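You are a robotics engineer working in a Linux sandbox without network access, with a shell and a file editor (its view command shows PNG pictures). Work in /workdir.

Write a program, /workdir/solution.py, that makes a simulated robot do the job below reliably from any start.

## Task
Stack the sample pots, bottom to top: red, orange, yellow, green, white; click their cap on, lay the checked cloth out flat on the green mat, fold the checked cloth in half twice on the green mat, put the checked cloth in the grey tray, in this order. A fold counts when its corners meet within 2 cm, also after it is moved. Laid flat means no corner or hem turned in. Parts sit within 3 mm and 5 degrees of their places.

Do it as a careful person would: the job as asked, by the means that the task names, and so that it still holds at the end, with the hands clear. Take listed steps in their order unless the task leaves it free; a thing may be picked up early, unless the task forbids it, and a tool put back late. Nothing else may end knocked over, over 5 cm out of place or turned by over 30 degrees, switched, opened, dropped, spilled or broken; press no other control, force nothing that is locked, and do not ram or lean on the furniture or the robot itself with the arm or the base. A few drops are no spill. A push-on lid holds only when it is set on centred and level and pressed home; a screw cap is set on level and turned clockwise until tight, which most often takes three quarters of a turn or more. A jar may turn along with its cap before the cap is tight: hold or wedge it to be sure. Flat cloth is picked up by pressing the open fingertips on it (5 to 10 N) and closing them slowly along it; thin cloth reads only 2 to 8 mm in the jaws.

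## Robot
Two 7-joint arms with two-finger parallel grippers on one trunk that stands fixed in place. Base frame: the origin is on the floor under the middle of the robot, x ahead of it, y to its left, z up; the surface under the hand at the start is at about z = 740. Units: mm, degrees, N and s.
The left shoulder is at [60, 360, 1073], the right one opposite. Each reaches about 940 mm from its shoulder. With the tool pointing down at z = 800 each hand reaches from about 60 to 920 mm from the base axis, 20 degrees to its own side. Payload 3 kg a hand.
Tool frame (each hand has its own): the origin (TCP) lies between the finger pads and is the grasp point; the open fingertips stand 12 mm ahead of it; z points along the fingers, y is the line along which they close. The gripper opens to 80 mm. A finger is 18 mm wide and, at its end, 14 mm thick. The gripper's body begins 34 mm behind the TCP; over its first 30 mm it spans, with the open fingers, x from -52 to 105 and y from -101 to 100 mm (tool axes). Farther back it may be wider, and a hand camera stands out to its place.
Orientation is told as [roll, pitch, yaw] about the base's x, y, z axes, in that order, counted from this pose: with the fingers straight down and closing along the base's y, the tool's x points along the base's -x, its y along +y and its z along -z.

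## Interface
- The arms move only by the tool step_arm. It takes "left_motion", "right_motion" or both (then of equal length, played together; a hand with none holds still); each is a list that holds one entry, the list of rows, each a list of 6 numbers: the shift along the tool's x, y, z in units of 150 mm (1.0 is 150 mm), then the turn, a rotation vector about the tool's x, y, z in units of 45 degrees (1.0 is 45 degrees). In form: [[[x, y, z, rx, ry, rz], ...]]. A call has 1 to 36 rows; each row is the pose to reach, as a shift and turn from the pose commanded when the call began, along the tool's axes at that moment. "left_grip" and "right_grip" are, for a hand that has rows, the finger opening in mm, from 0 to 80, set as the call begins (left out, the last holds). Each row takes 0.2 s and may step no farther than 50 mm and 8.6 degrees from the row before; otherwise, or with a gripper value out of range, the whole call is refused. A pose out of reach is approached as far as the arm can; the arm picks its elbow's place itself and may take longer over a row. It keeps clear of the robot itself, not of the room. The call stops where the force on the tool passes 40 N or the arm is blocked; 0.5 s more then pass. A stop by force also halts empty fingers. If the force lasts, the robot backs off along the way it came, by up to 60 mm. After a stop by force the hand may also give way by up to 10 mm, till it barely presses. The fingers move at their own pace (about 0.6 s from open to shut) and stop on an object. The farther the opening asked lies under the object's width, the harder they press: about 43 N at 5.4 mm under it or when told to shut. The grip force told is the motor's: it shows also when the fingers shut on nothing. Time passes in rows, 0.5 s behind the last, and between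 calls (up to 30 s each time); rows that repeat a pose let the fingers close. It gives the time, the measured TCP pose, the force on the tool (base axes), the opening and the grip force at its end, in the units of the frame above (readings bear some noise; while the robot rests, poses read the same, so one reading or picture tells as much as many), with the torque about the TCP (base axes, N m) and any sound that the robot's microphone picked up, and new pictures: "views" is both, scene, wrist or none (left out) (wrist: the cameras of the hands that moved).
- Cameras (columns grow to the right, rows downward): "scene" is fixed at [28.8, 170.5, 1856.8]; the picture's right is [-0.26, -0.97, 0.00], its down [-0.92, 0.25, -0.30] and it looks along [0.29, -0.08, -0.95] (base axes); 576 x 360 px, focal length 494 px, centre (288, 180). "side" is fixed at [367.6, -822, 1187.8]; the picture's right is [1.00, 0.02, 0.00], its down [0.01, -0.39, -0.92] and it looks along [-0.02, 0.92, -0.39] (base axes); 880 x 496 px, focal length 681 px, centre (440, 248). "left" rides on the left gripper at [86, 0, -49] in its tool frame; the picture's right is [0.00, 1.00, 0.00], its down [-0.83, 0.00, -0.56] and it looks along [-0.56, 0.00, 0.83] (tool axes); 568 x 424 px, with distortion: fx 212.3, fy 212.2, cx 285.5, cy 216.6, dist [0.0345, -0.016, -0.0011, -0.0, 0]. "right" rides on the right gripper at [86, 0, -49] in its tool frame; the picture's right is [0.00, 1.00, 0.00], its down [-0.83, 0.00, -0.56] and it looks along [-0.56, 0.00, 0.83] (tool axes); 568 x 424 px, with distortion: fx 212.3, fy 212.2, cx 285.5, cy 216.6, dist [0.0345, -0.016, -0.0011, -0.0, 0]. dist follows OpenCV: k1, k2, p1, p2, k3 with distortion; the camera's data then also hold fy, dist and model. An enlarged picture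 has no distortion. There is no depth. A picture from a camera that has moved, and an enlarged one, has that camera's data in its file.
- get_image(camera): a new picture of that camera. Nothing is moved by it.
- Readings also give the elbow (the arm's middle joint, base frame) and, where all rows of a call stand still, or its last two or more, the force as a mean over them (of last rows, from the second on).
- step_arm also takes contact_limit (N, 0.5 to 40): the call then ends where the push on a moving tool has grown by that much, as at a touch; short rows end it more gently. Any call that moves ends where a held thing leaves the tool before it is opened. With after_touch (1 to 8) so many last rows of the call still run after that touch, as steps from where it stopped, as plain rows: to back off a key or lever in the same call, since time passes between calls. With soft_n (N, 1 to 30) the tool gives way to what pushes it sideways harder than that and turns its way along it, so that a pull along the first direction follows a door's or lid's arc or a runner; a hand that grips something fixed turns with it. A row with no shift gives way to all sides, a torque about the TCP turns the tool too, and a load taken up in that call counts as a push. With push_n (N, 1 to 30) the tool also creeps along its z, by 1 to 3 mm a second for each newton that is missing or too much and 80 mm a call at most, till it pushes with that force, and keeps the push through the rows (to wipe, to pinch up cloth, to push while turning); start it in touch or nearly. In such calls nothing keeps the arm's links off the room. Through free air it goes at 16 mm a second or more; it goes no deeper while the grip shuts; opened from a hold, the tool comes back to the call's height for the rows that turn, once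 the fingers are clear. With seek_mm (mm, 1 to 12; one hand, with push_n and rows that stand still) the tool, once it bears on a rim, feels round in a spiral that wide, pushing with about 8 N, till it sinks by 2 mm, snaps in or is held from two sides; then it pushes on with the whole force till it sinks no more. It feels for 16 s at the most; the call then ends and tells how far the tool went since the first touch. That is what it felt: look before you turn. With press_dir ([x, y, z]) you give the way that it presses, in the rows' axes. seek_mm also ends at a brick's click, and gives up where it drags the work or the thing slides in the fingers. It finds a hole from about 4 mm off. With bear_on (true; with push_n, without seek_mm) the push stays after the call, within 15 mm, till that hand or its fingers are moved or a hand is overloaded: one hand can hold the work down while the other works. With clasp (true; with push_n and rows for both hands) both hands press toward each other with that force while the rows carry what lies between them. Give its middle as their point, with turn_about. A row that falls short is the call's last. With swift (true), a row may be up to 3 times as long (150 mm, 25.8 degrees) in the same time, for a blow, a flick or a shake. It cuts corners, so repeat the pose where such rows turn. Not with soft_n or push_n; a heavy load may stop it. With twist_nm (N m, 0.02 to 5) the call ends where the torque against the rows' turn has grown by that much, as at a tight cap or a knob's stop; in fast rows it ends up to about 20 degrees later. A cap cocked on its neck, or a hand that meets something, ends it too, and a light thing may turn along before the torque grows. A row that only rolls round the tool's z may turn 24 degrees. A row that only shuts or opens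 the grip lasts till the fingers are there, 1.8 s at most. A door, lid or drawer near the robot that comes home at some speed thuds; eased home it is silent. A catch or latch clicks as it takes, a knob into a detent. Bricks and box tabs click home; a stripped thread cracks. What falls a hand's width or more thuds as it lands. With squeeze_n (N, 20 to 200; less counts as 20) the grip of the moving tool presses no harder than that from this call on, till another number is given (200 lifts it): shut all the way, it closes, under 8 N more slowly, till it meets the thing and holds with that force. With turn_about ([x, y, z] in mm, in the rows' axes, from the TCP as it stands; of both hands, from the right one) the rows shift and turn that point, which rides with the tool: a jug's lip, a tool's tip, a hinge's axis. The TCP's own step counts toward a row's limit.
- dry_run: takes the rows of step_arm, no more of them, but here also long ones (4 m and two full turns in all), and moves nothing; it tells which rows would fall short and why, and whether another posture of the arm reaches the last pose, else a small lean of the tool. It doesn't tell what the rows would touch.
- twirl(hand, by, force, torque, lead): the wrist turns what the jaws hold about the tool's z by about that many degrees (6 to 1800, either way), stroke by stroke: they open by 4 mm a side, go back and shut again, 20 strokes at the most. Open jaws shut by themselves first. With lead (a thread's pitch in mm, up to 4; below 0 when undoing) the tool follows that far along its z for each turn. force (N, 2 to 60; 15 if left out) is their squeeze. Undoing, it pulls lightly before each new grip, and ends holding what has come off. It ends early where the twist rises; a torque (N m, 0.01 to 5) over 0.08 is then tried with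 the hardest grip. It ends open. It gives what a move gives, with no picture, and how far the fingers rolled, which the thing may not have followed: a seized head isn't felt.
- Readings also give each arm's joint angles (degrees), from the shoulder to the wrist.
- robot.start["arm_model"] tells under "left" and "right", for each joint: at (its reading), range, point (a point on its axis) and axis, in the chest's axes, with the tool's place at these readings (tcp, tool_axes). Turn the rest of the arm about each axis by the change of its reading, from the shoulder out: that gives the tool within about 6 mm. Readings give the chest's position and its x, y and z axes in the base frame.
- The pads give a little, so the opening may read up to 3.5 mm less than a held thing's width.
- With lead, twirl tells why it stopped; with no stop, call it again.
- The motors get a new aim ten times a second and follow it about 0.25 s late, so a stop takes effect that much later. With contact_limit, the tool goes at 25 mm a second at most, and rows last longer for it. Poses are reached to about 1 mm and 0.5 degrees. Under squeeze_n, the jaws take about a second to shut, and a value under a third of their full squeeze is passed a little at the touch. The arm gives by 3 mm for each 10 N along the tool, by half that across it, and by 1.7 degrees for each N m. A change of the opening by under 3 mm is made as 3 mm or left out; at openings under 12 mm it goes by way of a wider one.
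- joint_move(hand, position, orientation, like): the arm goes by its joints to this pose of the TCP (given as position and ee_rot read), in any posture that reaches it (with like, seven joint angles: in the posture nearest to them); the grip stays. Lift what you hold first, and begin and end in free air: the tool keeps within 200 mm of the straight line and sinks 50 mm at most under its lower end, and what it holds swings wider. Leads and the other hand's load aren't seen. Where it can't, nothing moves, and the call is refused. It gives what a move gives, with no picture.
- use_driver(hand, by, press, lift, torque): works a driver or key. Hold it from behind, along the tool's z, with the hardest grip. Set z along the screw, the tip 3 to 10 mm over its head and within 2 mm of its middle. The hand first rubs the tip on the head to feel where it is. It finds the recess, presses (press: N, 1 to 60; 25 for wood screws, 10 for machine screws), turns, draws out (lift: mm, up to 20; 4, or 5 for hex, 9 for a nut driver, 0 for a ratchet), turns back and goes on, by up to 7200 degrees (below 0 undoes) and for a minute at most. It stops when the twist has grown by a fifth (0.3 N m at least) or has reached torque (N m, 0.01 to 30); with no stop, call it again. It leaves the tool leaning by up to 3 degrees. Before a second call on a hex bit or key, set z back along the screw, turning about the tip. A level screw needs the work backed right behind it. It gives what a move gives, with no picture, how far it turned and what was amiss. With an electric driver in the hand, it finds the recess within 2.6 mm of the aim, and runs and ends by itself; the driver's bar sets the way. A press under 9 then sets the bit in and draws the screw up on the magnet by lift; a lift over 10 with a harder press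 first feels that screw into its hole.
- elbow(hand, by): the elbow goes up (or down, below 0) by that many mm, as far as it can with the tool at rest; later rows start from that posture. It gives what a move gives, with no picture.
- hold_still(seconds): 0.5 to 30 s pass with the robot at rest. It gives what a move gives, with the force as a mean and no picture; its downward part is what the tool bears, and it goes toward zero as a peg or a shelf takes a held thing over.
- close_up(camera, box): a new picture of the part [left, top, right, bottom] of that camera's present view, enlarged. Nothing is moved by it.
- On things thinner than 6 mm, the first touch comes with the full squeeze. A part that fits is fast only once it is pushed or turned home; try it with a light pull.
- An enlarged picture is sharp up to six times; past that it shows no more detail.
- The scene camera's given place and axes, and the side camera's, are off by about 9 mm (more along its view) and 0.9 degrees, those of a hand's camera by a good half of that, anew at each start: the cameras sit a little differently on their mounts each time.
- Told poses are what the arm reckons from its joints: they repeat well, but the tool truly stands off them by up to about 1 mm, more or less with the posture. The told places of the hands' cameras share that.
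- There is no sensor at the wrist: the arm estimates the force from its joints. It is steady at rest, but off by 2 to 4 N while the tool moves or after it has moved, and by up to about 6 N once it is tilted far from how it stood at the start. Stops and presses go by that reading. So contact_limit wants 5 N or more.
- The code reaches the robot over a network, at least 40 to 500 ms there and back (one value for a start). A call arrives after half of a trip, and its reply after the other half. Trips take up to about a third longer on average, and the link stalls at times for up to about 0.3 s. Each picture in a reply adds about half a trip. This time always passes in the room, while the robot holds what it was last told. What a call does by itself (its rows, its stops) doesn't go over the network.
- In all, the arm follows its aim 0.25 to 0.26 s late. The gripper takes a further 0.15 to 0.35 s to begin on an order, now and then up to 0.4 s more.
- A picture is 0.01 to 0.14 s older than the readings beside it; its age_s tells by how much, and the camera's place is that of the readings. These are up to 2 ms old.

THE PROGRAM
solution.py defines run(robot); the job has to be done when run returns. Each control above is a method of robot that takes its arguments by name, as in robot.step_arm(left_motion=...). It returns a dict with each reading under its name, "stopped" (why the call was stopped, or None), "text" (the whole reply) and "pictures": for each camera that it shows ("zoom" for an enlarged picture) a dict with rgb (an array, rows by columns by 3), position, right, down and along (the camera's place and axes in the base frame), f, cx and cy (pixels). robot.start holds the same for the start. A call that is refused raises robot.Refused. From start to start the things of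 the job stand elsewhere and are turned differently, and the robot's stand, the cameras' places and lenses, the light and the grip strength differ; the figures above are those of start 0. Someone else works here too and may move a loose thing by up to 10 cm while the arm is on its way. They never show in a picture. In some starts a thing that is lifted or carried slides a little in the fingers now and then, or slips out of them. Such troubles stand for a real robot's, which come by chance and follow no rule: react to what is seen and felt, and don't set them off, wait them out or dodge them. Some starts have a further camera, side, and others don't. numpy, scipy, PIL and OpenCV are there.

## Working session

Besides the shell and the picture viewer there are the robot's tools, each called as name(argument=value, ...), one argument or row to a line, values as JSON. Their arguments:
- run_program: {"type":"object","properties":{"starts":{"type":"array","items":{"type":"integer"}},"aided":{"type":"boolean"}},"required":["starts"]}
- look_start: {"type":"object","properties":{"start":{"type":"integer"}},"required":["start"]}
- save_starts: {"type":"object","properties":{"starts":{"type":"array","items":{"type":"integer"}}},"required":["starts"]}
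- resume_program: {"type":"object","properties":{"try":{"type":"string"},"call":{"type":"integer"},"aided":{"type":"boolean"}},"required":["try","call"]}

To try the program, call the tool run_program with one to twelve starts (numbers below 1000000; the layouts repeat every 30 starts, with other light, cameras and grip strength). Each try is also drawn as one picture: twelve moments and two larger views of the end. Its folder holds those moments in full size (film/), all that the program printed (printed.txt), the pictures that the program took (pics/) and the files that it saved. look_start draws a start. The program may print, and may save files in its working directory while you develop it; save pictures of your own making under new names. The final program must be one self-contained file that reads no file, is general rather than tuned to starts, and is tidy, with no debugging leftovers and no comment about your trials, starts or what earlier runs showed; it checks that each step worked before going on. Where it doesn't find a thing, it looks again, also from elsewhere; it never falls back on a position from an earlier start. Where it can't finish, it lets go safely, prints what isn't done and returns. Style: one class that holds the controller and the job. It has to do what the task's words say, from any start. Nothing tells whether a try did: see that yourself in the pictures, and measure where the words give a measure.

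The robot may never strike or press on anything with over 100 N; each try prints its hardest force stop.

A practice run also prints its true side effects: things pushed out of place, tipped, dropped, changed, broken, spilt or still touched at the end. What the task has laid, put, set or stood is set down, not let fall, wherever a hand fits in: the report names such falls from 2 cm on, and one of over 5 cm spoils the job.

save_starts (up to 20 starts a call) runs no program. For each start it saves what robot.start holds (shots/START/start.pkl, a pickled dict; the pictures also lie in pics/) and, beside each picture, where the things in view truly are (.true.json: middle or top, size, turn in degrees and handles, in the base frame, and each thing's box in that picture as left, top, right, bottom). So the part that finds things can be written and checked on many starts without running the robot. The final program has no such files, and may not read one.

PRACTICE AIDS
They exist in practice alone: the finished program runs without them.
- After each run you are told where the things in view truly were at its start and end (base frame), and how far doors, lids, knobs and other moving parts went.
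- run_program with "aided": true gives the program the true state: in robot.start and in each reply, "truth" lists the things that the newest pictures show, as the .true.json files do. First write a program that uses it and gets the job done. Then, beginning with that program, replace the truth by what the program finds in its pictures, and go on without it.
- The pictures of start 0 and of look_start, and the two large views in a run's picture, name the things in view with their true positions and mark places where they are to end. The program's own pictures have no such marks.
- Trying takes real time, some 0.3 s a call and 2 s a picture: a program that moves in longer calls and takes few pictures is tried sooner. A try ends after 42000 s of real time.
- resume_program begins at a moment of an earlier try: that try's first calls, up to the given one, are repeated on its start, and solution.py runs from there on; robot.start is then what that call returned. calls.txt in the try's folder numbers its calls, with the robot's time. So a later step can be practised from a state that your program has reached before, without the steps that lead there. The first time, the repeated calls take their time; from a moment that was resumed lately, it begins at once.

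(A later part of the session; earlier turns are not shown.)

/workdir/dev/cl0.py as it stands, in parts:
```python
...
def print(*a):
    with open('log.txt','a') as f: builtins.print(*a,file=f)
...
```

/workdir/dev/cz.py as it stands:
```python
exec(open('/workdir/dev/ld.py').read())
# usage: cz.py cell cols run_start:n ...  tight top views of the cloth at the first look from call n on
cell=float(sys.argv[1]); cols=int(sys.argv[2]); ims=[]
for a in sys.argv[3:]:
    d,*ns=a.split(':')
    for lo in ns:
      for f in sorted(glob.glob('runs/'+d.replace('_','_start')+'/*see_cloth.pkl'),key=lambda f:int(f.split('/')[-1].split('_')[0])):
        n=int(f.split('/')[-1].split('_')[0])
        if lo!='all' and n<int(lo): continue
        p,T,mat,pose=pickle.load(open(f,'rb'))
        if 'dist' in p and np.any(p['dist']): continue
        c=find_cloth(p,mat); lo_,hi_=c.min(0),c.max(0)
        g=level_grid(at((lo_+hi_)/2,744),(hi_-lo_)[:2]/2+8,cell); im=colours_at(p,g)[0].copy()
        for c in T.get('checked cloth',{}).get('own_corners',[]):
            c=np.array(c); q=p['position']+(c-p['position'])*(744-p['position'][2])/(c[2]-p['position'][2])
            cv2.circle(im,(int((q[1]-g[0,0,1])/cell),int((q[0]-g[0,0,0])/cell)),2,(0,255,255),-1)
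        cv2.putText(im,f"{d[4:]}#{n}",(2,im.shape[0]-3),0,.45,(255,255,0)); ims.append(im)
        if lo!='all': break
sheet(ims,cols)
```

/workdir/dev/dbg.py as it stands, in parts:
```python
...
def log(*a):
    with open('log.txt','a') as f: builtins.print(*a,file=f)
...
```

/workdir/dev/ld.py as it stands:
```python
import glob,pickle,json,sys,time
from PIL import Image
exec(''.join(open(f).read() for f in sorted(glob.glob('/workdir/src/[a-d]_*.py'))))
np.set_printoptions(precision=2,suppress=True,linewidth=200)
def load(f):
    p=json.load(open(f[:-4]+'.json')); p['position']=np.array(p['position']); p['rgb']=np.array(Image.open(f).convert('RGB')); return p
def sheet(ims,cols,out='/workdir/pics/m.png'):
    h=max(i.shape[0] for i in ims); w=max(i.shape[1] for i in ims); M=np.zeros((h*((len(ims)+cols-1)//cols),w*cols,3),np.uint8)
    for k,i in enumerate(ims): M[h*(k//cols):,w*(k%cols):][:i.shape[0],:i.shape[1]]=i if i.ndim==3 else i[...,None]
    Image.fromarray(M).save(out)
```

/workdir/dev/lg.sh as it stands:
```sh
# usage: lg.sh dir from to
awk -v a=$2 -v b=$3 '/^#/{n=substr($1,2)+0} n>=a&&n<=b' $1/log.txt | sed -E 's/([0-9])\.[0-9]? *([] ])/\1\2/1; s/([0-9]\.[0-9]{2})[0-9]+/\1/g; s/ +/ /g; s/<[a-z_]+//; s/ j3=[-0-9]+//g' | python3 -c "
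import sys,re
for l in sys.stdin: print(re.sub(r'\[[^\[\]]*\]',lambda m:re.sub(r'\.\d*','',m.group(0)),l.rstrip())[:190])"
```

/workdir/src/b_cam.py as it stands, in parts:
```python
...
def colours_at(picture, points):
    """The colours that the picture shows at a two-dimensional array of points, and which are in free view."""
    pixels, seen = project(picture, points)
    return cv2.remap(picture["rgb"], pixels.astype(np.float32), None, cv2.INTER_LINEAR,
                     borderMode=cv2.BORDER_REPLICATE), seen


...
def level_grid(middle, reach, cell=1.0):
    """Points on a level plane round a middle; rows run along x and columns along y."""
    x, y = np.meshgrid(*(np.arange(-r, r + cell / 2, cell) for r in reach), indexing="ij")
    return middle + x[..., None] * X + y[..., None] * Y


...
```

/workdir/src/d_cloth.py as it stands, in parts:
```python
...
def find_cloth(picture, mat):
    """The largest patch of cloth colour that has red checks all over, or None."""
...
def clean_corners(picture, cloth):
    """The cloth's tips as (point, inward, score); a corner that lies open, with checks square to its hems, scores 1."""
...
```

View /workdir/pics/m.png

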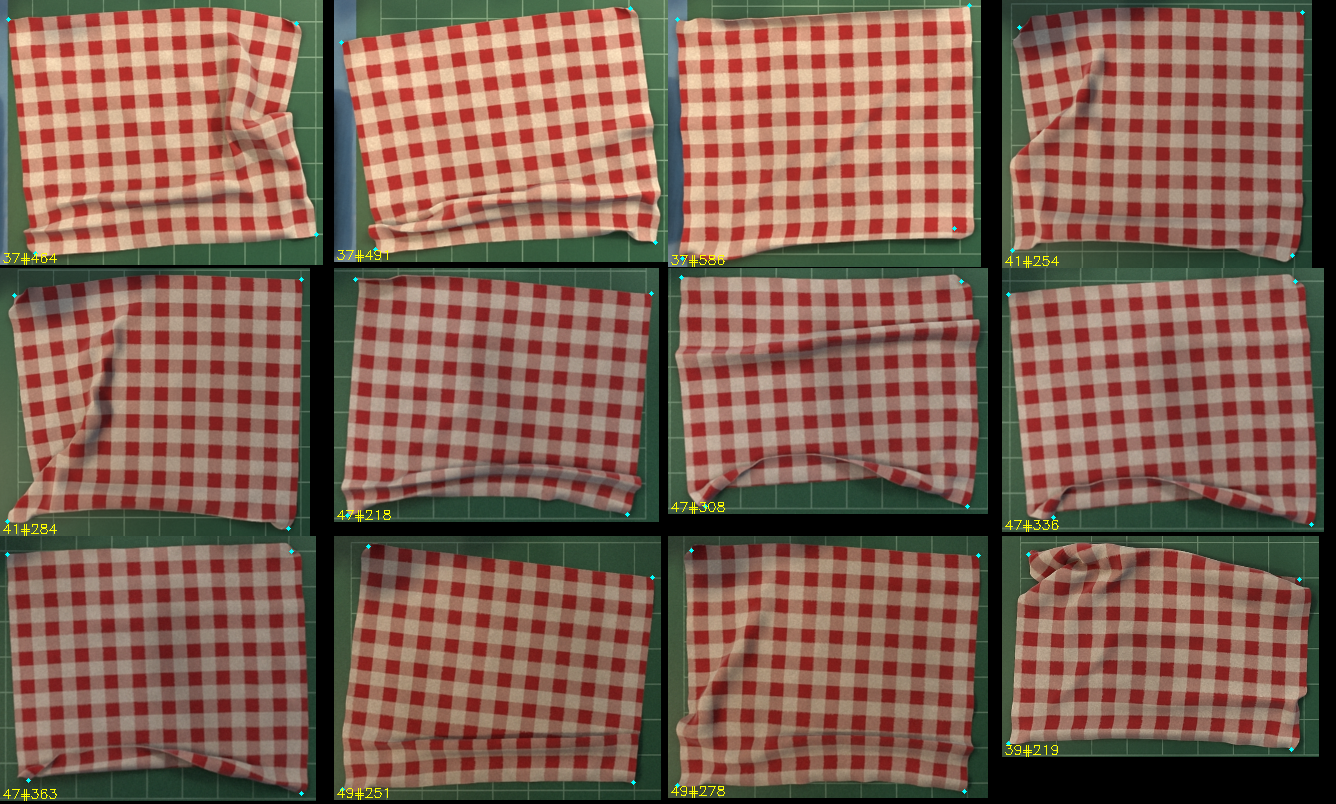

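```bash
cd /workdir && python3 dev/cz.py 0.8 3 052_30:280:320:600 052_37:265 052_39:290 052_40:450 052_45:245:284 052_49:570; for a in "30 275 325" "37 258 304" "45 238 290" "49 562 612" "40 440 470" "39 280 310"; do set -- $a; echo == $1; sh dev/lg.sh runs/052_start$1 $2 $3 | grep -E '^(cloth|edge)' ; done
```

```text
== 30
cloth 1.01 [422 406 351 356] 0.99 [5, 3, 2] [[679, 60, 742], [330, 71, 755], [324, 471, 742], [679, 472, 748]] 0.98 top755 d[349, 355, 400, 412, 531, 543]
edge left 1.0
edge right -0.5
edge left 13.5
edge right 18.0
cloth 0.51 [428 415 178 181] 0.99 [7, 3, 2] [[342, 77, 752], [346, 68, 751], [338, 481, 741], [342, 467, 756]] 0.51 top757 d[9, 20, 390, 399, 404, 413]
cloth 0.51 [427 408 180 182] 0.98 [8, 5, 4] [[482, 101, 753], [484, 93, 751], [478, 500, 741], [482, 486, 756]] 0.51 top757 d[8, 20, 385, 393, 399, 407]
cloth 0.51 [427 408 180 183] 0.98 [8, 5, 3] [[481, 101, 751], [483, 92, 749], [478, 500, 741], [481, 487, 754]] 0.51 top757 d[9, 18, 386, 395, 399, 408]
== 37
cloth 0.97 [414 416 344 340] 0.99 [6, 4, 4] [[656, 128, 744], [327, 132, 751], [317, 539, 741], [662, 523, 753]] 0.95 top755 d[329, 345, 395, 407, 514, 532]
edge left 2.5
edge right 2.5
edge left 14.5
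edge right 0.5
cloth 0.51 [429 414 171 184] 0.98 [9, 7, 5] [[306, 138, 747], [305, 144, 749], [328, 548, 741], [319, 528, 752]] 0.49 top759 d[6, 24, 384, 390, 404, 410]
cloth 0.51 [429 411 176 183] 0.98 [10, 7, 6] [[479, 190, 747], [478, 196, 750], [492, 598, 741], [483, 578, 752]] 0.49 top759 d[6, 24, 382, 388, 402, 408]
cloth 0.51 [428 412 177 183] 0.98 [8, 7, 6] [[479, 188, 745], [477, 195, 748], [492, 598, 741], [480, 580, 746]] 0 top758 d[7, 22, 385, 392, 403, 410]
== 45
cloth 1.00 [413 420 350 353] 0.99 [8, 5, 3] [[686, 36, 741], [336, 26, 741], [323, 434, 746], [669, 434, 753]] 0.98 top753 d[346, 350, 398, 408, 526, 538]
edge left 1.0
edge right 0.0
edge left 16.5
edge right 12.5
cloth 0.50 [432 406 182 181] 0.96 [11, 9, 7] [[336, 36, 759], [333, 36, 741], [322, 437, 747], [321, 422, 749]] 0.49 top759 d[15, 18, 386, 386, 401, 401]
cloth 0.51 [430 404 186 180] 0.96 [13, 8, 6] [[487, -5, 759], [483, -4, 741], [487, 395, 747], [486, 381, 750]] 0.49 top759 d[14, 18, 385, 386, 399, 400]
cloth 0.51 [430 405 187 181] 0.96 [12, 8, 7] [[481, -6, 754], [483, -5, 741], [487, 396, 746], [480, 386, 741]] 0.49 top757 d[13, 13, 391, 392, 401, 402]
edge left 1.5
== 49
cloth 1.01 [424 409 355 352] 0.99 [6, 4, 3] [[296, 136, 747], [645, 123, 748], [651, 536, 741], [312, 535, 754]] 0.96 top755 d[339, 349, 399, 413, 529, 534]
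edge left 1.5
edge right -0.5
edge left 17.0
edge right 24.5
cloth 0.51 [430 408 181 186] 0.97 [7, 7, 6] [[320, 125, 741], [314, 141, 748], [310, 525, 754], [311, 528, 753]] 0 top757 d[3, 18, 384, 387, 400, 403]
cloth 0.51 [427 408 180 181] 0.98 [9, 4, 4] [[484, 191, 741], [479, 207, 748], [482, 591, 754], [483, 594, 753]] 0 top757 d[3, 18, 384, 387, 400, 403]
cloth 0.51 [427 408 180 181] 0.98 [8, 4, 4] [[484, 191, 741], [479, 207, 744], [481, 594, 754], [481, 595, 752]] 0 top757 d[2, 17, 387, 388, 403, 404]
== 40
cloth 1.00 [414 420 346 358] 0.99 [6, 5, 4] [[686, 28, 741], [334, 45, 741], [361, 458, 742], [695, 418, 741]] 0.97 top755 d[336, 352, 390, 413, 519, 539]
edge left -6.5
edge right 3.5
edge left 17.5
edge right 9.5
cloth 0.50 [429 414 170 184] 0.98 [7, 7, 6] [[354, 57, 761], [342, 49, 741], [375, 460, 742], [381, 444, 756]] 0.49 top765 d[22, 24, 387, 397, 403, 412]
== 39
cloth 0.98 [416 413 341 348] 0.99 [8, 5, 5] [[693, 88, 741], [342, 85, 742], [341, 492, 741], [686, 482, 753]] 0.95 top756 d[345, 351, 394, 407, 525, 535]
edge left 3.0
edge right -4.5
edge left 19.5
edge right 17.5
cloth 0.50 [428 418 169 183] 0.98 [6, 5, 4] [[350, 85, 752], [353, 90, 741], [358, 499, 741], [346, 480, 752]] 0.49 top759 d[12, 25, 390, 395, 409, 414]
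```

View /workdir/pics/m.png

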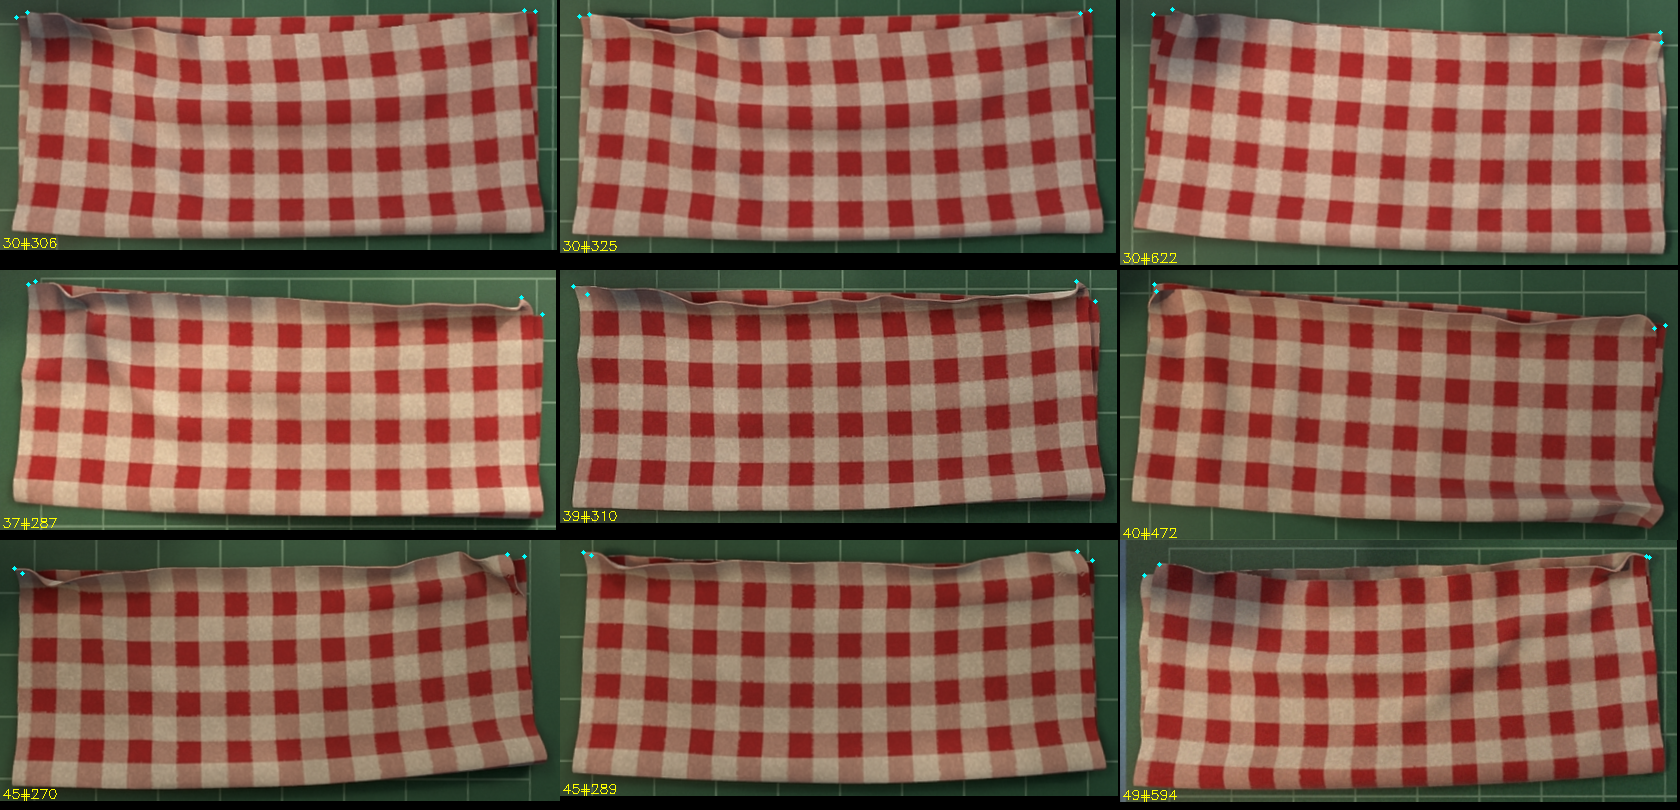

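```bash
cd /workdir && awk '/^#/{n=substr($1,2)+0} n>=464&&n<=482' runs/052_start45/log.txt | cut -c1-330; echo; awk '/^#/{n=substr($1,2)+0} n>=209&&n<=218' runs/052_start30/log.txt | cut -c1-260
```

```text
#464 845.7 smooth<spread l[339.6  28.7 756.8] [  0.   -0.1 -45.1] F1.3 o0.0 g22 j3=15 
#465 846.9 smooth<spread l[339.6  29.9 850.3] [  0.   -0.2 -45.1] F0.2 o0.0 g23 j3=34 
DO smooth
#466 850.4 hover<smooth l[358.7 396.5 850.2] [-0.1  0.1 45.2] F1.1 o0.0 g23 j3=33 
#467 852.0 smooth<spread l[358.1 395.3 767.8] [-0.1  0.1 45.1] F2.2 o0.0 g22 j3=-1 
#468 855.2 smooth<spread l[327.8 426.6 756.4] [ 0.   0.1 45.1] F1.5 o0.0 g23 j3=-23 
#469 856.5 smooth<spread l[327.5 427.  793.6] [ 0.   0.1 45.1] F0.7 o0.0 g23 j3=20 left hand out of reach, : row 2 (row 2: the arm would meet the robot's body; short by 25.0 mm and 0.0 degrees) 
DO smooth
#470 857.3 hover<smooth l[327.6 426.8 793.7] [-0.1  0.1 45.1] F0.6 o0.0 g22 j3=20 left hand out of reach, : row 1 (row 1: joint 4 at its end (1 is at the shoulder); short by 28.0 mm and 0.0 degrees) 
SETBACK the left hand does not reach the cloth
#471 858.5 let_go<put_down l[327.6 426.8 793.7] [-0.1  0.1 45.1] F0.6 o40.0 g0 j3=20 r[ 477.7 -286.3 1050. ] [ 0.1 -0.1 -0.2] F0.8 o39.7 g0 j3=5 
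#472 859.4 let_go<put_down l[327.6 426.8 793.7] [-0.1  0.1 45.1] F0.6 o40.0 g0 j3=20 r[ 477.7 -286.3 1050.1] [ 0.1 -0.1 -0.2] F0.9 o39.7 g0 j3=5 left hand out of reach, : row 1 (row 1: joint 4 at its end (1 is at the shoulder); short by 29.0 mm and 0.0 degrees) 
#473 860.2 clear_hands<fold_cloth r[ 477.7 -286.3 1050.1] [ 0.1 -0.1 -0.2] F0.8 o39.7 g0 j3=5 
#474 861.0 clear_hands<fold_cloth l[328.5 426.9 794.6] [ 0.   0.1 44.7] F0.4 o40.0 g0 j3=22 left hand out of reach, : row 1 (row 1: the arm would meet the robot's body; short by 37.0 mm and 5.0 degrees) 
#475 861.9 overview<tend_cloth l[328.5 426.8 794.6] [ 0.   0.1 44.7] F0.6 o40.0 g0 j3=22 left hand out of reach, : row 1 (row 1: joint 4 at its end (1 is at the shoulder); short by 29.0 mm and 0.0 degrees) 
cloth 0.101 [278 187  38 168] 0.607 [70, 24, 7] [[318, 433, 741], [668, 443, 741], [680, 41, 757], [341, 29, 757]] 0.97 top757 d[339, 350, 402, 404, 527, 533]
DO fling_by_corners
#478 863.3 let_go<fling_by_corners r[ 477.7 -286.3 1050.1] [ 0.1 -0.1 -0.2] F-0.1 o39.7 g0 j3=5 
#479 864.2 let_go<fling_by_corners r[ 477.7 -286.3 1050.1] [ 0.1 -0.1 -0.2] F0.0 o39.7 g0 j3=5 
#480 865.2 park<fling_by_corners r[ 477.7 -286.3 1050.1] [ 0.1 -0.1 -0.2] F0.1 o39.7 g0 j3=5 
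DO take_two_corners
#481 866.5 hover<straddle l[328.5 426.8 794.6] [-0.1  0.1 44.7] F0.6 o37.0 g0 j3=22 left hand out of reach, : row 1 (row 1: joint 4 at its end (1 is at the shoulder); short by 28.0 mm and 0.0 degrees) 
SETBACK the left hand does not reach the cloth
#482 867.8 let_go<put_down l[328.5 426.8 794.6] [-0.1  0.1 44.7] F0.5 o40.0 g0 j3=22 r[ 477.7 -286.3 1050.1] [ 0.1 -0.1 -0.2] F-0.1 o39.7 g0 j3=5 

#210 359.0 hover<smooth l[372.  403.9 849.7] [-0.2 -0.2 45.2] F2.3 o0.0 g18 j3=21 
#211 360.4 smooth<spread l[372.7 403.6 767.2] [ 0.  -0.1 45.1] F1.5 o0.0 g18 j3=-2 
#212 363.5 smooth<spread l[341.5 435.  756.6] [-0.1 -0.1 45.1] F0.6 o0.0 g18 j3=-13 
#213 364.9 smooth<spread l[341.6 434.3 803.9] [ 0.  -0.1 45.1] F-0.2 o0.0 g19 j3=25 left hand out of reach, : row 2 (row 2: joint 4 at its end (1 is at the shoulder); short by 15.0 mm and 0.0 degrees)
DO smooth
#214 365.7 hover<smooth l[341.8 434.4 804. ] [ 0.  -0.2 45.1] F-0.3 o0.0 g18 j3=25 left hand out of reach, : row 1 (row 1: joint 4 at its end (1 is at the shoulder); short by 23.0 mm and 0.0 degrees)
SETBACK the left hand does not reach the cloth
#215 366.8 let_go<put_down l[341.8 434.4 804. ] [ 0.  -0.2 45.1] F-0.3 o40.0 g0 j3=25 r[ 478.4 -184.  1049.6] [ 0.2 -0.4  0. ] F-0.3 o40.5 g0 j3=17 
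#216 367.6 let_go<put_down l[341.8 434.4 804. ] [ 0.  -0.2 45.1] F-0.2 o40.0 g0 j3=25 r[ 478.4 -183.9 1049.6] [ 0.2 -0.4  0. ] F-0.3 o40.5 g0 j3=17 left hand out of reach, : row 1 (row 1: joint 4 at its end (1 is at the shoulder); short by 38.0 mm and 0.0 degr
#217 368.4 clear_hands<fold_cloth r[ 477.7 -184.4 1049.6] [-0.2 -0.1  0. ] F0.0 o40.5 g0 j3=17 
#218 370.7 clear_hands<fold_cloth l[ 497.8  546.3 1050.8] [-0.3  0.1  0. ] F1.0 o40.0 g0 j3=14 
```

```bash
cd /workdir && for a in "31 108 131" "32 113 124" "37 112 124" "40 108 122"; do set -- $a; echo == $1; sh dev/lg.sh runs/052_start$1 $2 $3 | cut -c1-150; done
```

```text
== 31
#109 186 take_part r[ 321 -100 775] [-0 0 0 ] F0.9 o64.0 g0
#110 188 take_part r[320 -99 758] [-0 0 0 ] F2.1 o64.0 g0
#111 190 take_part r[ 321 -100 758] [-0 0 0 ] F1.3 o50.7 g23
#112 191 take_part r[ 321 -100 809] [-0 0 0 ] F-1.3 o50.7 g23
#113 196 carry_part r[ 752 -216 972] [ -0 0 -50 ] F1.2 o50.7 g23
#114 197 sight r[ 784 -254 986] [ -0 0 -50] F0.1 o50.7 g23
sight topmost [0 0 0 ] 0.4
#116 199 lower_part r[ 750 -214 947 ] [ -0 0 -50 ] F2.4 o50.7 g23
#117 203 lower_part r[ 752 -215 930] [ -0 0 -50 ] F2.2 o50.7 g24 stopped in row 15 (right hand):
short 1.5
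#118 207 click_cap r[ 753 -215 928] [ 0 -0 -50] F4.1 o50.7 g23 heard: snap stopped in row 18 (right hand):
#119 208 click_cap r[ 750 -215 929] [ -0 0 -50] F1.1 o50.7 g24
click True
#120 209 release_part r[ 751 -215 930] [ -0 0 -50 ] F1.2 o65.8 g0
#121 211 release_part r[ 751 -215 980 ] [ -0 0 -50 ] F-0.3 o65.8 g0
#122 212 sight r[ 784 -253 995] [ -0 0 -50 ] F1.6 o65.8 g0
sight cap [ 1 -2 0 ] 1.7
#124 214 take_part r[ 752 -217 944] [ -0 0 -50 ] F3.1 o65.8 g0
#125 215 take_part r[ 753 -217 927] [ -0 0 -50 ] F2.7 o65.8 g0
#126 217 take_part r[ 753 -217 927] [ -0 0 -50 ] F2.6 o51.0 g23
#127 219 take_part r[ 752 -217 979] [ -0 0 -50 ] F-0.4 o51.0 g23
#128 219 add_part r[ 752 -217 979] [ -0 0 -50 ] F-0.2 o51.0 g22
#129 223 carry_part r[ 572 -145 810] [ -0 -0 -50 ] F-0.9 o51.0 g24
#130 224 lower_part r[ 572 -144 795] [ -0 0 -50 ] F0.1 o51.2 g23 stopped in row 3 (right hand): the force on the tool passed its limit at 40 N
SETBACK stopped in row 3 (right hand): the force on the tool passed its limit at 40 N (the readings are from after the stop); the commanded pose is no
#131 226 release_part r[ 572 -144 795] [ -0 0 -50 ] F0.1 o66.0 g0
== 32
#113 210 carry_part r[ 751 -216 972] [ -0 -0 -50 ] F1.9 o50.4 g36
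#114 211 sight r[ 784 -253 985] [ -0 -0 -50 ] F0.5 o50.4 g36
sight topmost [-0 -0 0 ] -0.3
#116 213 lower_part r[ 751 -215 946] [ -0 -0 -50 ] F0.7 o50.4 g36
#117 217 lower_part r[ 752 -215 929] [ -0 -0 -50 ] F1.8 o50.4 g36 stopped in row 16 (right hand):
short 1.0
#118 221 click_cap r[ 753 -214 928] [ -0 -0 -50 ] F3.9 o50.4 g36 heard: snap stopped in row 17 (right hand):
#119 222 click_cap r[ 751 -215 927] [ -0 -0 -50 ] F1.8 o50.4 g36
click True
#120 223 release_part r[ 752 -215 928] [ -0 -0 -50 ] F1.3 o65.5 g0 stopped in row 1 (right hand): the force on the tool passed its limit at 40 N
#121 225 release_part r[ 751 -216 978] [ -0 -0 -50 ] F1.3 o50.4 g34
#122 226 sight r[ 783 -253 996] [ 0 0 -49] F-0.3 o50.4 g34
SETBACK the cap part is not where it was
#124 228 release_part r[ 784 -253 996] [ 0 0 -49] F0.4 o66.6 g0 heard: thud, thud
== 37
#112 187 carry_part r[ 749 -121 972] [ 0 0 -49] F0.3 o50.7 g38
#113 188 sight r[ 781 -159 985] [ 0 0 -49] F-0.4 o50.7 g38
sight topmost [-0 0 0 ] 0.4
#115 190 lower_part r[ 748 -120 944] [ 0 0 -49] F0.1 o50.7 g38
#116 194 lower_part r[ 749 -120 928] [ 0 0 -49] F0.6 o50.7 g38 stopped in row 16 (right hand):
short 1.5
#117 198 click_cap r[ 750 -120 928] [ 0 0 -49] F3.2 o50.7 g38 stopped in row 17 (right hand):
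#118 199 click_cap r[ 749 -121 928] [ 0 0 -49] F3.5 o50.7 g39
#119 204 click_cap r[ 751 -120 928] [ 0 -0 -49] F5.4 o50.7 g38 stopped in row 23 (right hand):
#120 205 click_cap r[ 750 -120 929] [ 0 -0 -49] F5.4 o50.7 g38
click False
#121 207 release_part r[ 750 -120 929] [ 0 -0 -49] F0.3 o65.7 g0
#122 208 release_part r[ 748 -120 976] [ 0 0 -49] F-0.4 o65.7 g0
#123 209 sight r[ 783 -158 998] [ 0 0 -49] F0.8 o65.7 g0
sight cap [ 2 -0 0 ] 1.9
== 40
#109 181 take_part r[ 270 -242 774] [ 0 -0 0 ] F1.5 o64.0 g0
#110 183 take_part r[ 271 -242 757] [ 0 -0 0 ] F1.4 o64.0 g0
#111 185 take_part r[ 271 -242 757] [ 0 -0 0 ] F1.4 o50.8 g21
#112 186 take_part r[ 271 -241 805] [ 0 -0 -0] F0.7 o50.8 g21 right hand out of reach, : row 4 (row 4: joint 4 at its end (1 is at the shoulder); shor
#113 191 carry_part r[ 751 -314 970] [ -0 0 -49] F1.0 o50.8 g21
#114 192 sight r[ 782 -353 986] [ 0 0 -49] F2.0 o50.8 g21
sight topmost [-0 -0 0 ] 0.4
#116 194 lower_part r[ 750 -315 945] [ 0 -0 -49] F1.4 o50.8 g21
#117 198 lower_part r[ 750 -315 932] [ 0 -0 -49] F1.6 o50.8 g21 stopped in row 14 (right hand):
short 4.7
#118 199 add_part r[ 750 -314 957 ] [ 0 -0 -49] F1.0 o50.8 g21
#119 202 carry_part r[ 574 -245 810] [ 0 -0 -49] F1.1 o50.4 g20
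#120 203 lower_part r[ 573 -245 779] [ 0 -0 -49] F1.0 o50.4 g20
#121 206 lower_part r[ 574 -245 769] [ 0 -0 -49] F2.1 o50.4 g20 stopped in row 11 (right hand):
short 7.3
SETBACK the cap part did not settle in its seat
#122 208 release_part r[ 574 -245 769] [ 0 -0 -49] F1.7 o66.5 g0
```

```bash
cd /workdir && sh dev/lg.sh runs/052_start37 124 158 | cut -c1-130 | grep -vE 'take_part|survey'; for s in 30 33 38 39 40 41 45 47 49; do echo -n "$s: "; grep -E '^(short|sight cap|click)|heard' runs/052_start$s/log.txt | sed -E 's/^(#[0-9]+) [0-9.]+ ([a-z_]+).*heard/\1 \2/; s/stopped.*//' | tr '\n' ';' ; echo; done; grep -h -A12 -i 'true\|truly' runs/052_start37/*.txt | head -5
```

```text
#129 217 add_part r[ 752 -122 980] [ 0 0 -49] F-2.0 o50.7 g38
#130 220 carry_part r[575 -48 812] [ 0 -0 -49] F-0.4 o50.7 g38
#131 221 lower_part r[575 -48 782] [ 0 -0 -49] F0.7 o50.7 g39
#132 225 lower_part r[574 -47 761] [ 0 -0 -49] F2.1 o50.7 g38 stopped in row 18 (right hand):
short -1.2
SETBACK the cap part did not settle in its seat
#133 227 release_part r[574 -47 761] [ 0 -0 -49] F2.0 o65.7 g0
#134 228 release_part r[574 -48 811] [ 0 -0 -49] F-1.2 o65.7 g0
#139 236 sight r[623 -47 831] [ 0 0 -0] F-0.2 o79.5 g0
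sight cap [0 0 0 ] 0.5
#145 246 carry_part r[ 749 -121 972] [ 0 0 -50] F-0.7 o50.4 g38
#146 247 sight r[ 781 -160 985] [ 0 0 -50 ] F-1.9 o50.4 g38
sight topmost [ 1 -0 0 ] 0.4
#148 249 lower_part r[ 750 -121 945] [ 0 0 -50] F-0.4 o50.4 g38
#149 253 lower_part r[ 751 -121 929] [ 0 0 -50] F2.2 o50.4 g38 stopped in row 15 (right hand):
short 1.6
#150 257 click_cap r[ 751 -121 928] [ 0 0 -50] F4.5 o50.4 g38 heard: snap stopped in row 18 (right hand):
#151 258 click_cap r[ 750 -121 928] [ 0 0 -50] F0.6 o50.4 g38
click True
#152 259 release_part r[ 750 -121 928] [ 0 0 -50] F1.1 o66.3 g0
#153 260 release_part r[ 750 -121 978] [ 0 0 -50] F-3.0 o66.3 g0
#154 262 sight r[ 782 -159 996] [ -0 0 -50 ] F-1.1 o66.3 g0
sight cap [-0 -0 0 ] 1.0
#156 263 let_go l[ 497 649 1049] [0 0 0 ] F-0.9 o39.9 g0 r[ 782 -159 996] [ -0 -0 -50 ] F-0.9 o40.5 g0
#157 264 let_go l[ 497 649 1049] [0 0 0 ] F-0.9 o39.9 g0 r[ 782 -159 996] [ -0 -0 -50 ] F-0.9 o40.5 g0
#158 267 clear_hands r[ 475 -87 1049] [-0 -0 0] F0.1 o40.5 g0
30: short 0.2;short 0.0;short -0.1;short -0.4;short -0.3;sight cap [ 0.  -1.2  0. ] 0.4;short 1.7;#118 click_cap: snap ;click True;sight cap [-0.2 -0.2  0. ] 0.5;
33: short 0.0;short 1.6;short -0.3;short -1.2;short 0.1;sight cap [-0.4 -1.   0. ] 0.1;short 2.9;#118 click_cap: snap ;click True;sight cap [-0.1  1.2  0. ] 2.2;
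38: short -0.2;short -0.2;short -0.4;short -0.2;short -0.5;sight cap [-1.6 -0.4  0. ] 0.2;short 1.0;#117 click_cap: snap ;click True;sight cap [-0.9 -0.9  0. ] 0.9;
39: short 0.2;short 0.4;short 0.0;short 0.2;short -0.5;sight cap [-1.1  0.5  0. ] -0.6;short 1.8;#117 click_cap: snap ;click True;sight cap [1.4 0.2 0. ] 0.2;
40: short -0.2;short -0.1;short -0.1;short -0.2;short 0.2;sight cap [-0.7 -0.8  0. ] 1.2;short 4.7;short 7.3;sight cap [0.9 1.2 0. ] 1.1;short 1.1;#140 click_cap: snap ;click True;sight cap [0.2 0.2 0. ] 0.9;
41: short 0.1;short -0.4;short -0.8;short -0.2;short -0.2;sight cap [-2.4  0.2  0. ] -0.3;short 0.9;#117 click_cap: snap ;click True;sight cap [ 0.1 -0.7  0. ] -1.4;
45: short -0.2;short 0.2;short 0.0;short -0.1;short -0.1;sight cap [-0.  -0.2  0. ] 0.5;short 0.8;#130 click_cap: snap ;click True;sight cap [ 1.4 -0.7  0. ] 0.9;
47: short 0.4;short 0.3;short -0.5;short 0.2;short 0.1;sight cap [-0.6  0.4  0. ] -0.1;short 1.2;#118 click_cap: snap ;click True;sight cap [ 0.  -0.2  0. ] 0.4;
49: short -0.1;short 0.1;short -0.1;short 0.0;short -0.1;sight cap [-1.   0.2  0. ] 0.2;short 1.6;#117 click_cap: snap ;click True;sight cap [-0.7 -0.5  0. ] 0.3;
click True
#152 259.7 release_part<add_part r[ 750.9 -121.2  928.8] [  0.1   0.1 -50.1] F1.1 o66.3 g0 j3=-20 
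#153 260.9 release_part<add_part r[ 750.6 -121.2  978.7] [  0.1   0.1 -50.1] F-3.0 o66.3 g0 j3=-20 
#154 262.1 sight<add_part r[ 782.9 -159.3  996.9] [ -0.3   0.  -50. ] F-1.1 o66.3 g0 j3=-20 
sight cap [-0.7 -0.7  0. ] 1.0
```

```bash
cd /workdir && for s in 30 33 37 38 39 40 41 45 47 49; do echo -n "$s: "; grep -E 'carry<(turn_over|stretch|take_two)' runs/052_start$s/log.txt | python3 -c "
import sys,re
last=-9
for l in sys.stdin:
    n=int(l.split()[0][1:]); k=l.split()[2].split('<')[1][:2]
    if n-last>4: print(k,','.join(re.findall(r' o([\d.]+)',l)),end=' | ')
    last=n
"; echo; done | cut -c1-260; ls dev
```

```text
30: ta 2.0 | ta 2.0 | st 2.0,2.0 | st 2.0,2.2 | st 2.0,2.5 | tu 2.2,3.0 | tu 2.8 | ta 1.8 | ta 2.0 | ta 2.0 | ta 1.8 | ta 2.0 | st 2.0,2.2 | st 2.0,2.2 | st 2.0,2.0 | st 2.0,2.0 | tu 3.0,2.2 | 
33: ta 2.0 | st 2.0,2.3 | st 2.0,2.3 | st 2.3,2.3 | tu 2.3,2.3 | ta 2.0 | st 1.6,2.0 | st 2.3,2.0 | st 2.0,2.0 | st 2.3,2.0 | ta 2.0 | ta 2.0 | ta 2.0 | ta 2.0 | st 2.0,2.0 | st 2.3,2.0 | st 2.7,2.0 | st 2.3,2.0 | 
37: ta 1.8 | st 1.8,1.8 | st 1.8,1.8 | st 2.4,2.4 | tu 8.4,2.7 | tu 6.3 | ta 1.8 | ta 1.8 | st 1.8,1.8 | st 1.8,1.8 | st 1.8,1.8 | st 1.8,1.8 | st 2.4,1.8 | st 2.1,1.8 | ta 1.8 | ta 1.8 | st 1.8,2.1 | st 1.8,2.1 | st 3.0,1.5 | st 3.0,2.4 | 
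38: ta 2.7 | ta 2.3 | st 2.3,2.0 | st 2.0,2.0 | st 2.0,2.0 | st 1.4,2.0 | ta 2.0 | st 2.0,2.7 | st 2.2,2.7 | st 2.1,2.7 | st 2.0,2.7 | st 0.0,2.3 | ta 2.0 | ta 1.7 | ta 1.7 | ta 1.7 | st 1.7,2.2 | ta 2.3 | ta 2.3 | st 2.3,2.6 | st 1.8,2.6 | st 2.5,2.6 | st 2.0
39: ta 2.0 | st 2.0,2.7 | st 2.0,2.7 | st 2.3,2.3 | st 2.3,2.3 | tu 2.3,2.3 | st 2.0,2.3 | ta 2.0 | ta 2.0 | st 2.0,2.3 | st 2.0,2.3 | st 2.3,2.3 | st 2.0,2.3 | ta 2.0 | st 2.0,2.0 | st 2.0,2.0 | st 2.0,2.0 | st 2.0,2.0 | ta 2.3 | ta 2.3 | ta 2.3 | ta 2.3 | st
40: ta 1.8 | ta 1.8 | ta 1.8 | st 1.8,2.1 | st 1.8,2.4 | st 2.1,2.1 | st 1.8,2.1 | ta 0.0 | ta 3.1 | st 2.8,2.4 | st 2.4,2.4 | st 2.4,2.4 | st 2.4,2.4 | tu 2.4,2.4 | st 2.8,3.5 | st 2.4,2.4 | ta 3.8 | ta 3.8 | ta 3.8 | st 3.8,2.4 | st 1.8,2.4 | st 2.4,2.4 | 
41: ta 2.5 | ta 2.5 | st 2.5,2.3 | st 1.9,2.3 | st 1.9,2.3 | st 2.3,2.7 | st 2.3,2.5 | ta 1.9 | ta 1.9 | ta 1.9 | st 1.9,1.9 | st 2.1,1.9 | st 2.9,1.9 | st 1.9,1.9 | ta 2.1 | ta 2.1 | ta 2.1 | st 2.1,1.9 | st 2.5,1.9 | st 2.5,1.9 | st 2.7,1.9 | ta 2.5 | ta 2.5
45: ta 2.4 | st 2.4,2.2 | st 1.9,2.2 | st 2.2,2.4 | tu 2.4,2.4 | tu 7.3 | ta 1.9 | ta 1.9 | st 1.9,2.4 | st 1.9,2.4 | st 1.9,2.4 | st 2.2,2.4 | st 2.2,2.7 | 
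47: ta 1.7 | st 1.7,1.4 | st 2.0,1.4 | st 2.2,2.2 | ta 2.0 | st 2.0,1.7 | st 1.7,2.0 | st 2.2,2.5 | st 2.5,2.5 | st 2.2,7.0 | ta 2.0 | st 2.0,1.7 | st 2.2,1.7 | st 1.7,1.7 | st 2.0,1.7 | ta 1.7 | ta 1.7 | ta 1.7 | st 1.7,1.7 | st 2.5,1.7 | st 1.7,1.7 | st 2.0,
49: ta 2.9 | ta 3.0 | st 3.0,1.9 | st 1.6,1.9 | st 1.8,1.9 | st 2.2,2.4 | st 2.4,2.2 | st 2.7,2.2 | ta 2.2 | st 1.9,1.6 | st 2.4,1.6 | st 2.2,1.8 | st 2.4,1.9 | st 8.8,2.4 | tu 2.2,1.9 | tu 2.9 | 
L
base0.py
cl0.py
cz.py
dbg.py
ev.py
ev.sh
h0.txt
h8.txt
last.sh
ld.py
lg.sh
mk.sh
mont.py
pin.py
r_all.py
r_h.py
r_p.py
r_pots.py
r_q.py
r_spread.py
r_t.py
res.py
rows.py
sub.py
t1.py
t2.py
t3.py
t4.py
t5.py
t6.py
t7.py
t8.py
t9.py
tops.py
tv.py
v0.py
which.py
z.py
```

```bash
cd /workdir && cat > dev/fl.py <<'E'
exec(open('/workdir/dev/ld.py').read())
import re
# usage: fl.py lo hi cell cols dirs : views after flings with span in lo..hi, with the corners found
lo,hi,cell,cols=map(float,sys.argv[1:5]); ims=[]
for d in sys.argv[5:]:
    n=0; sp=None; do=''
    for l in open(d+'/log.txt'):
        if l.startswith('#'): n=int(l.split()[0][1:])
        elif l.startswith('DO'): do=l.split()[1]
        elif l.startswith('span') and do not in('lay','flip'): sp=float(l.split()[1])
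        elif l.startswith('cloth') and sp:
            if lo<=sp<=hi and len(ims)<24:
                p,T,mat,pose=pickle.load(open(f'{d}/{n+2:03d}_see_cloth.pkl','rb'))
                g=level_grid(mat+2*Z+30*X,(270,310),cell); im=colours_at(dict(p,rgb=cv2.GaussianBlur(p['rgb'],(0,0),.5*cell)),g)[0].copy()
                px=lambda c:(int((c[1]-g[0,0,1])/cell),int((c[0]-g[0,0,0])/cell))
                for c in T.get('checked cloth',{}).get('own_corners',[]): cv2.circle(im,px(c),2,(0,255,255),-1)
                for t,i,s in clean_corners(p,find_cloth(p,mat))[:5]:
                    cv2.line(im,px(t),px(t+40*i),(0,0,255),1); cv2.putText(im,f'{s:.2f}'.replace('0.','.'),px(t-12*i-25*Y),0,.4,(255,255,255))
                cv2.putText(im,f"{d[-2:]}#{n} sp{sp:.0f}",(2,12),0,.45,(255,255,0)); ims.append(im)
            sp=None
sheet(ims,int(cols))
E
python3 dev/fl.py 250 345 2.4 6 runs/052_*
```

```text
(no output)
```

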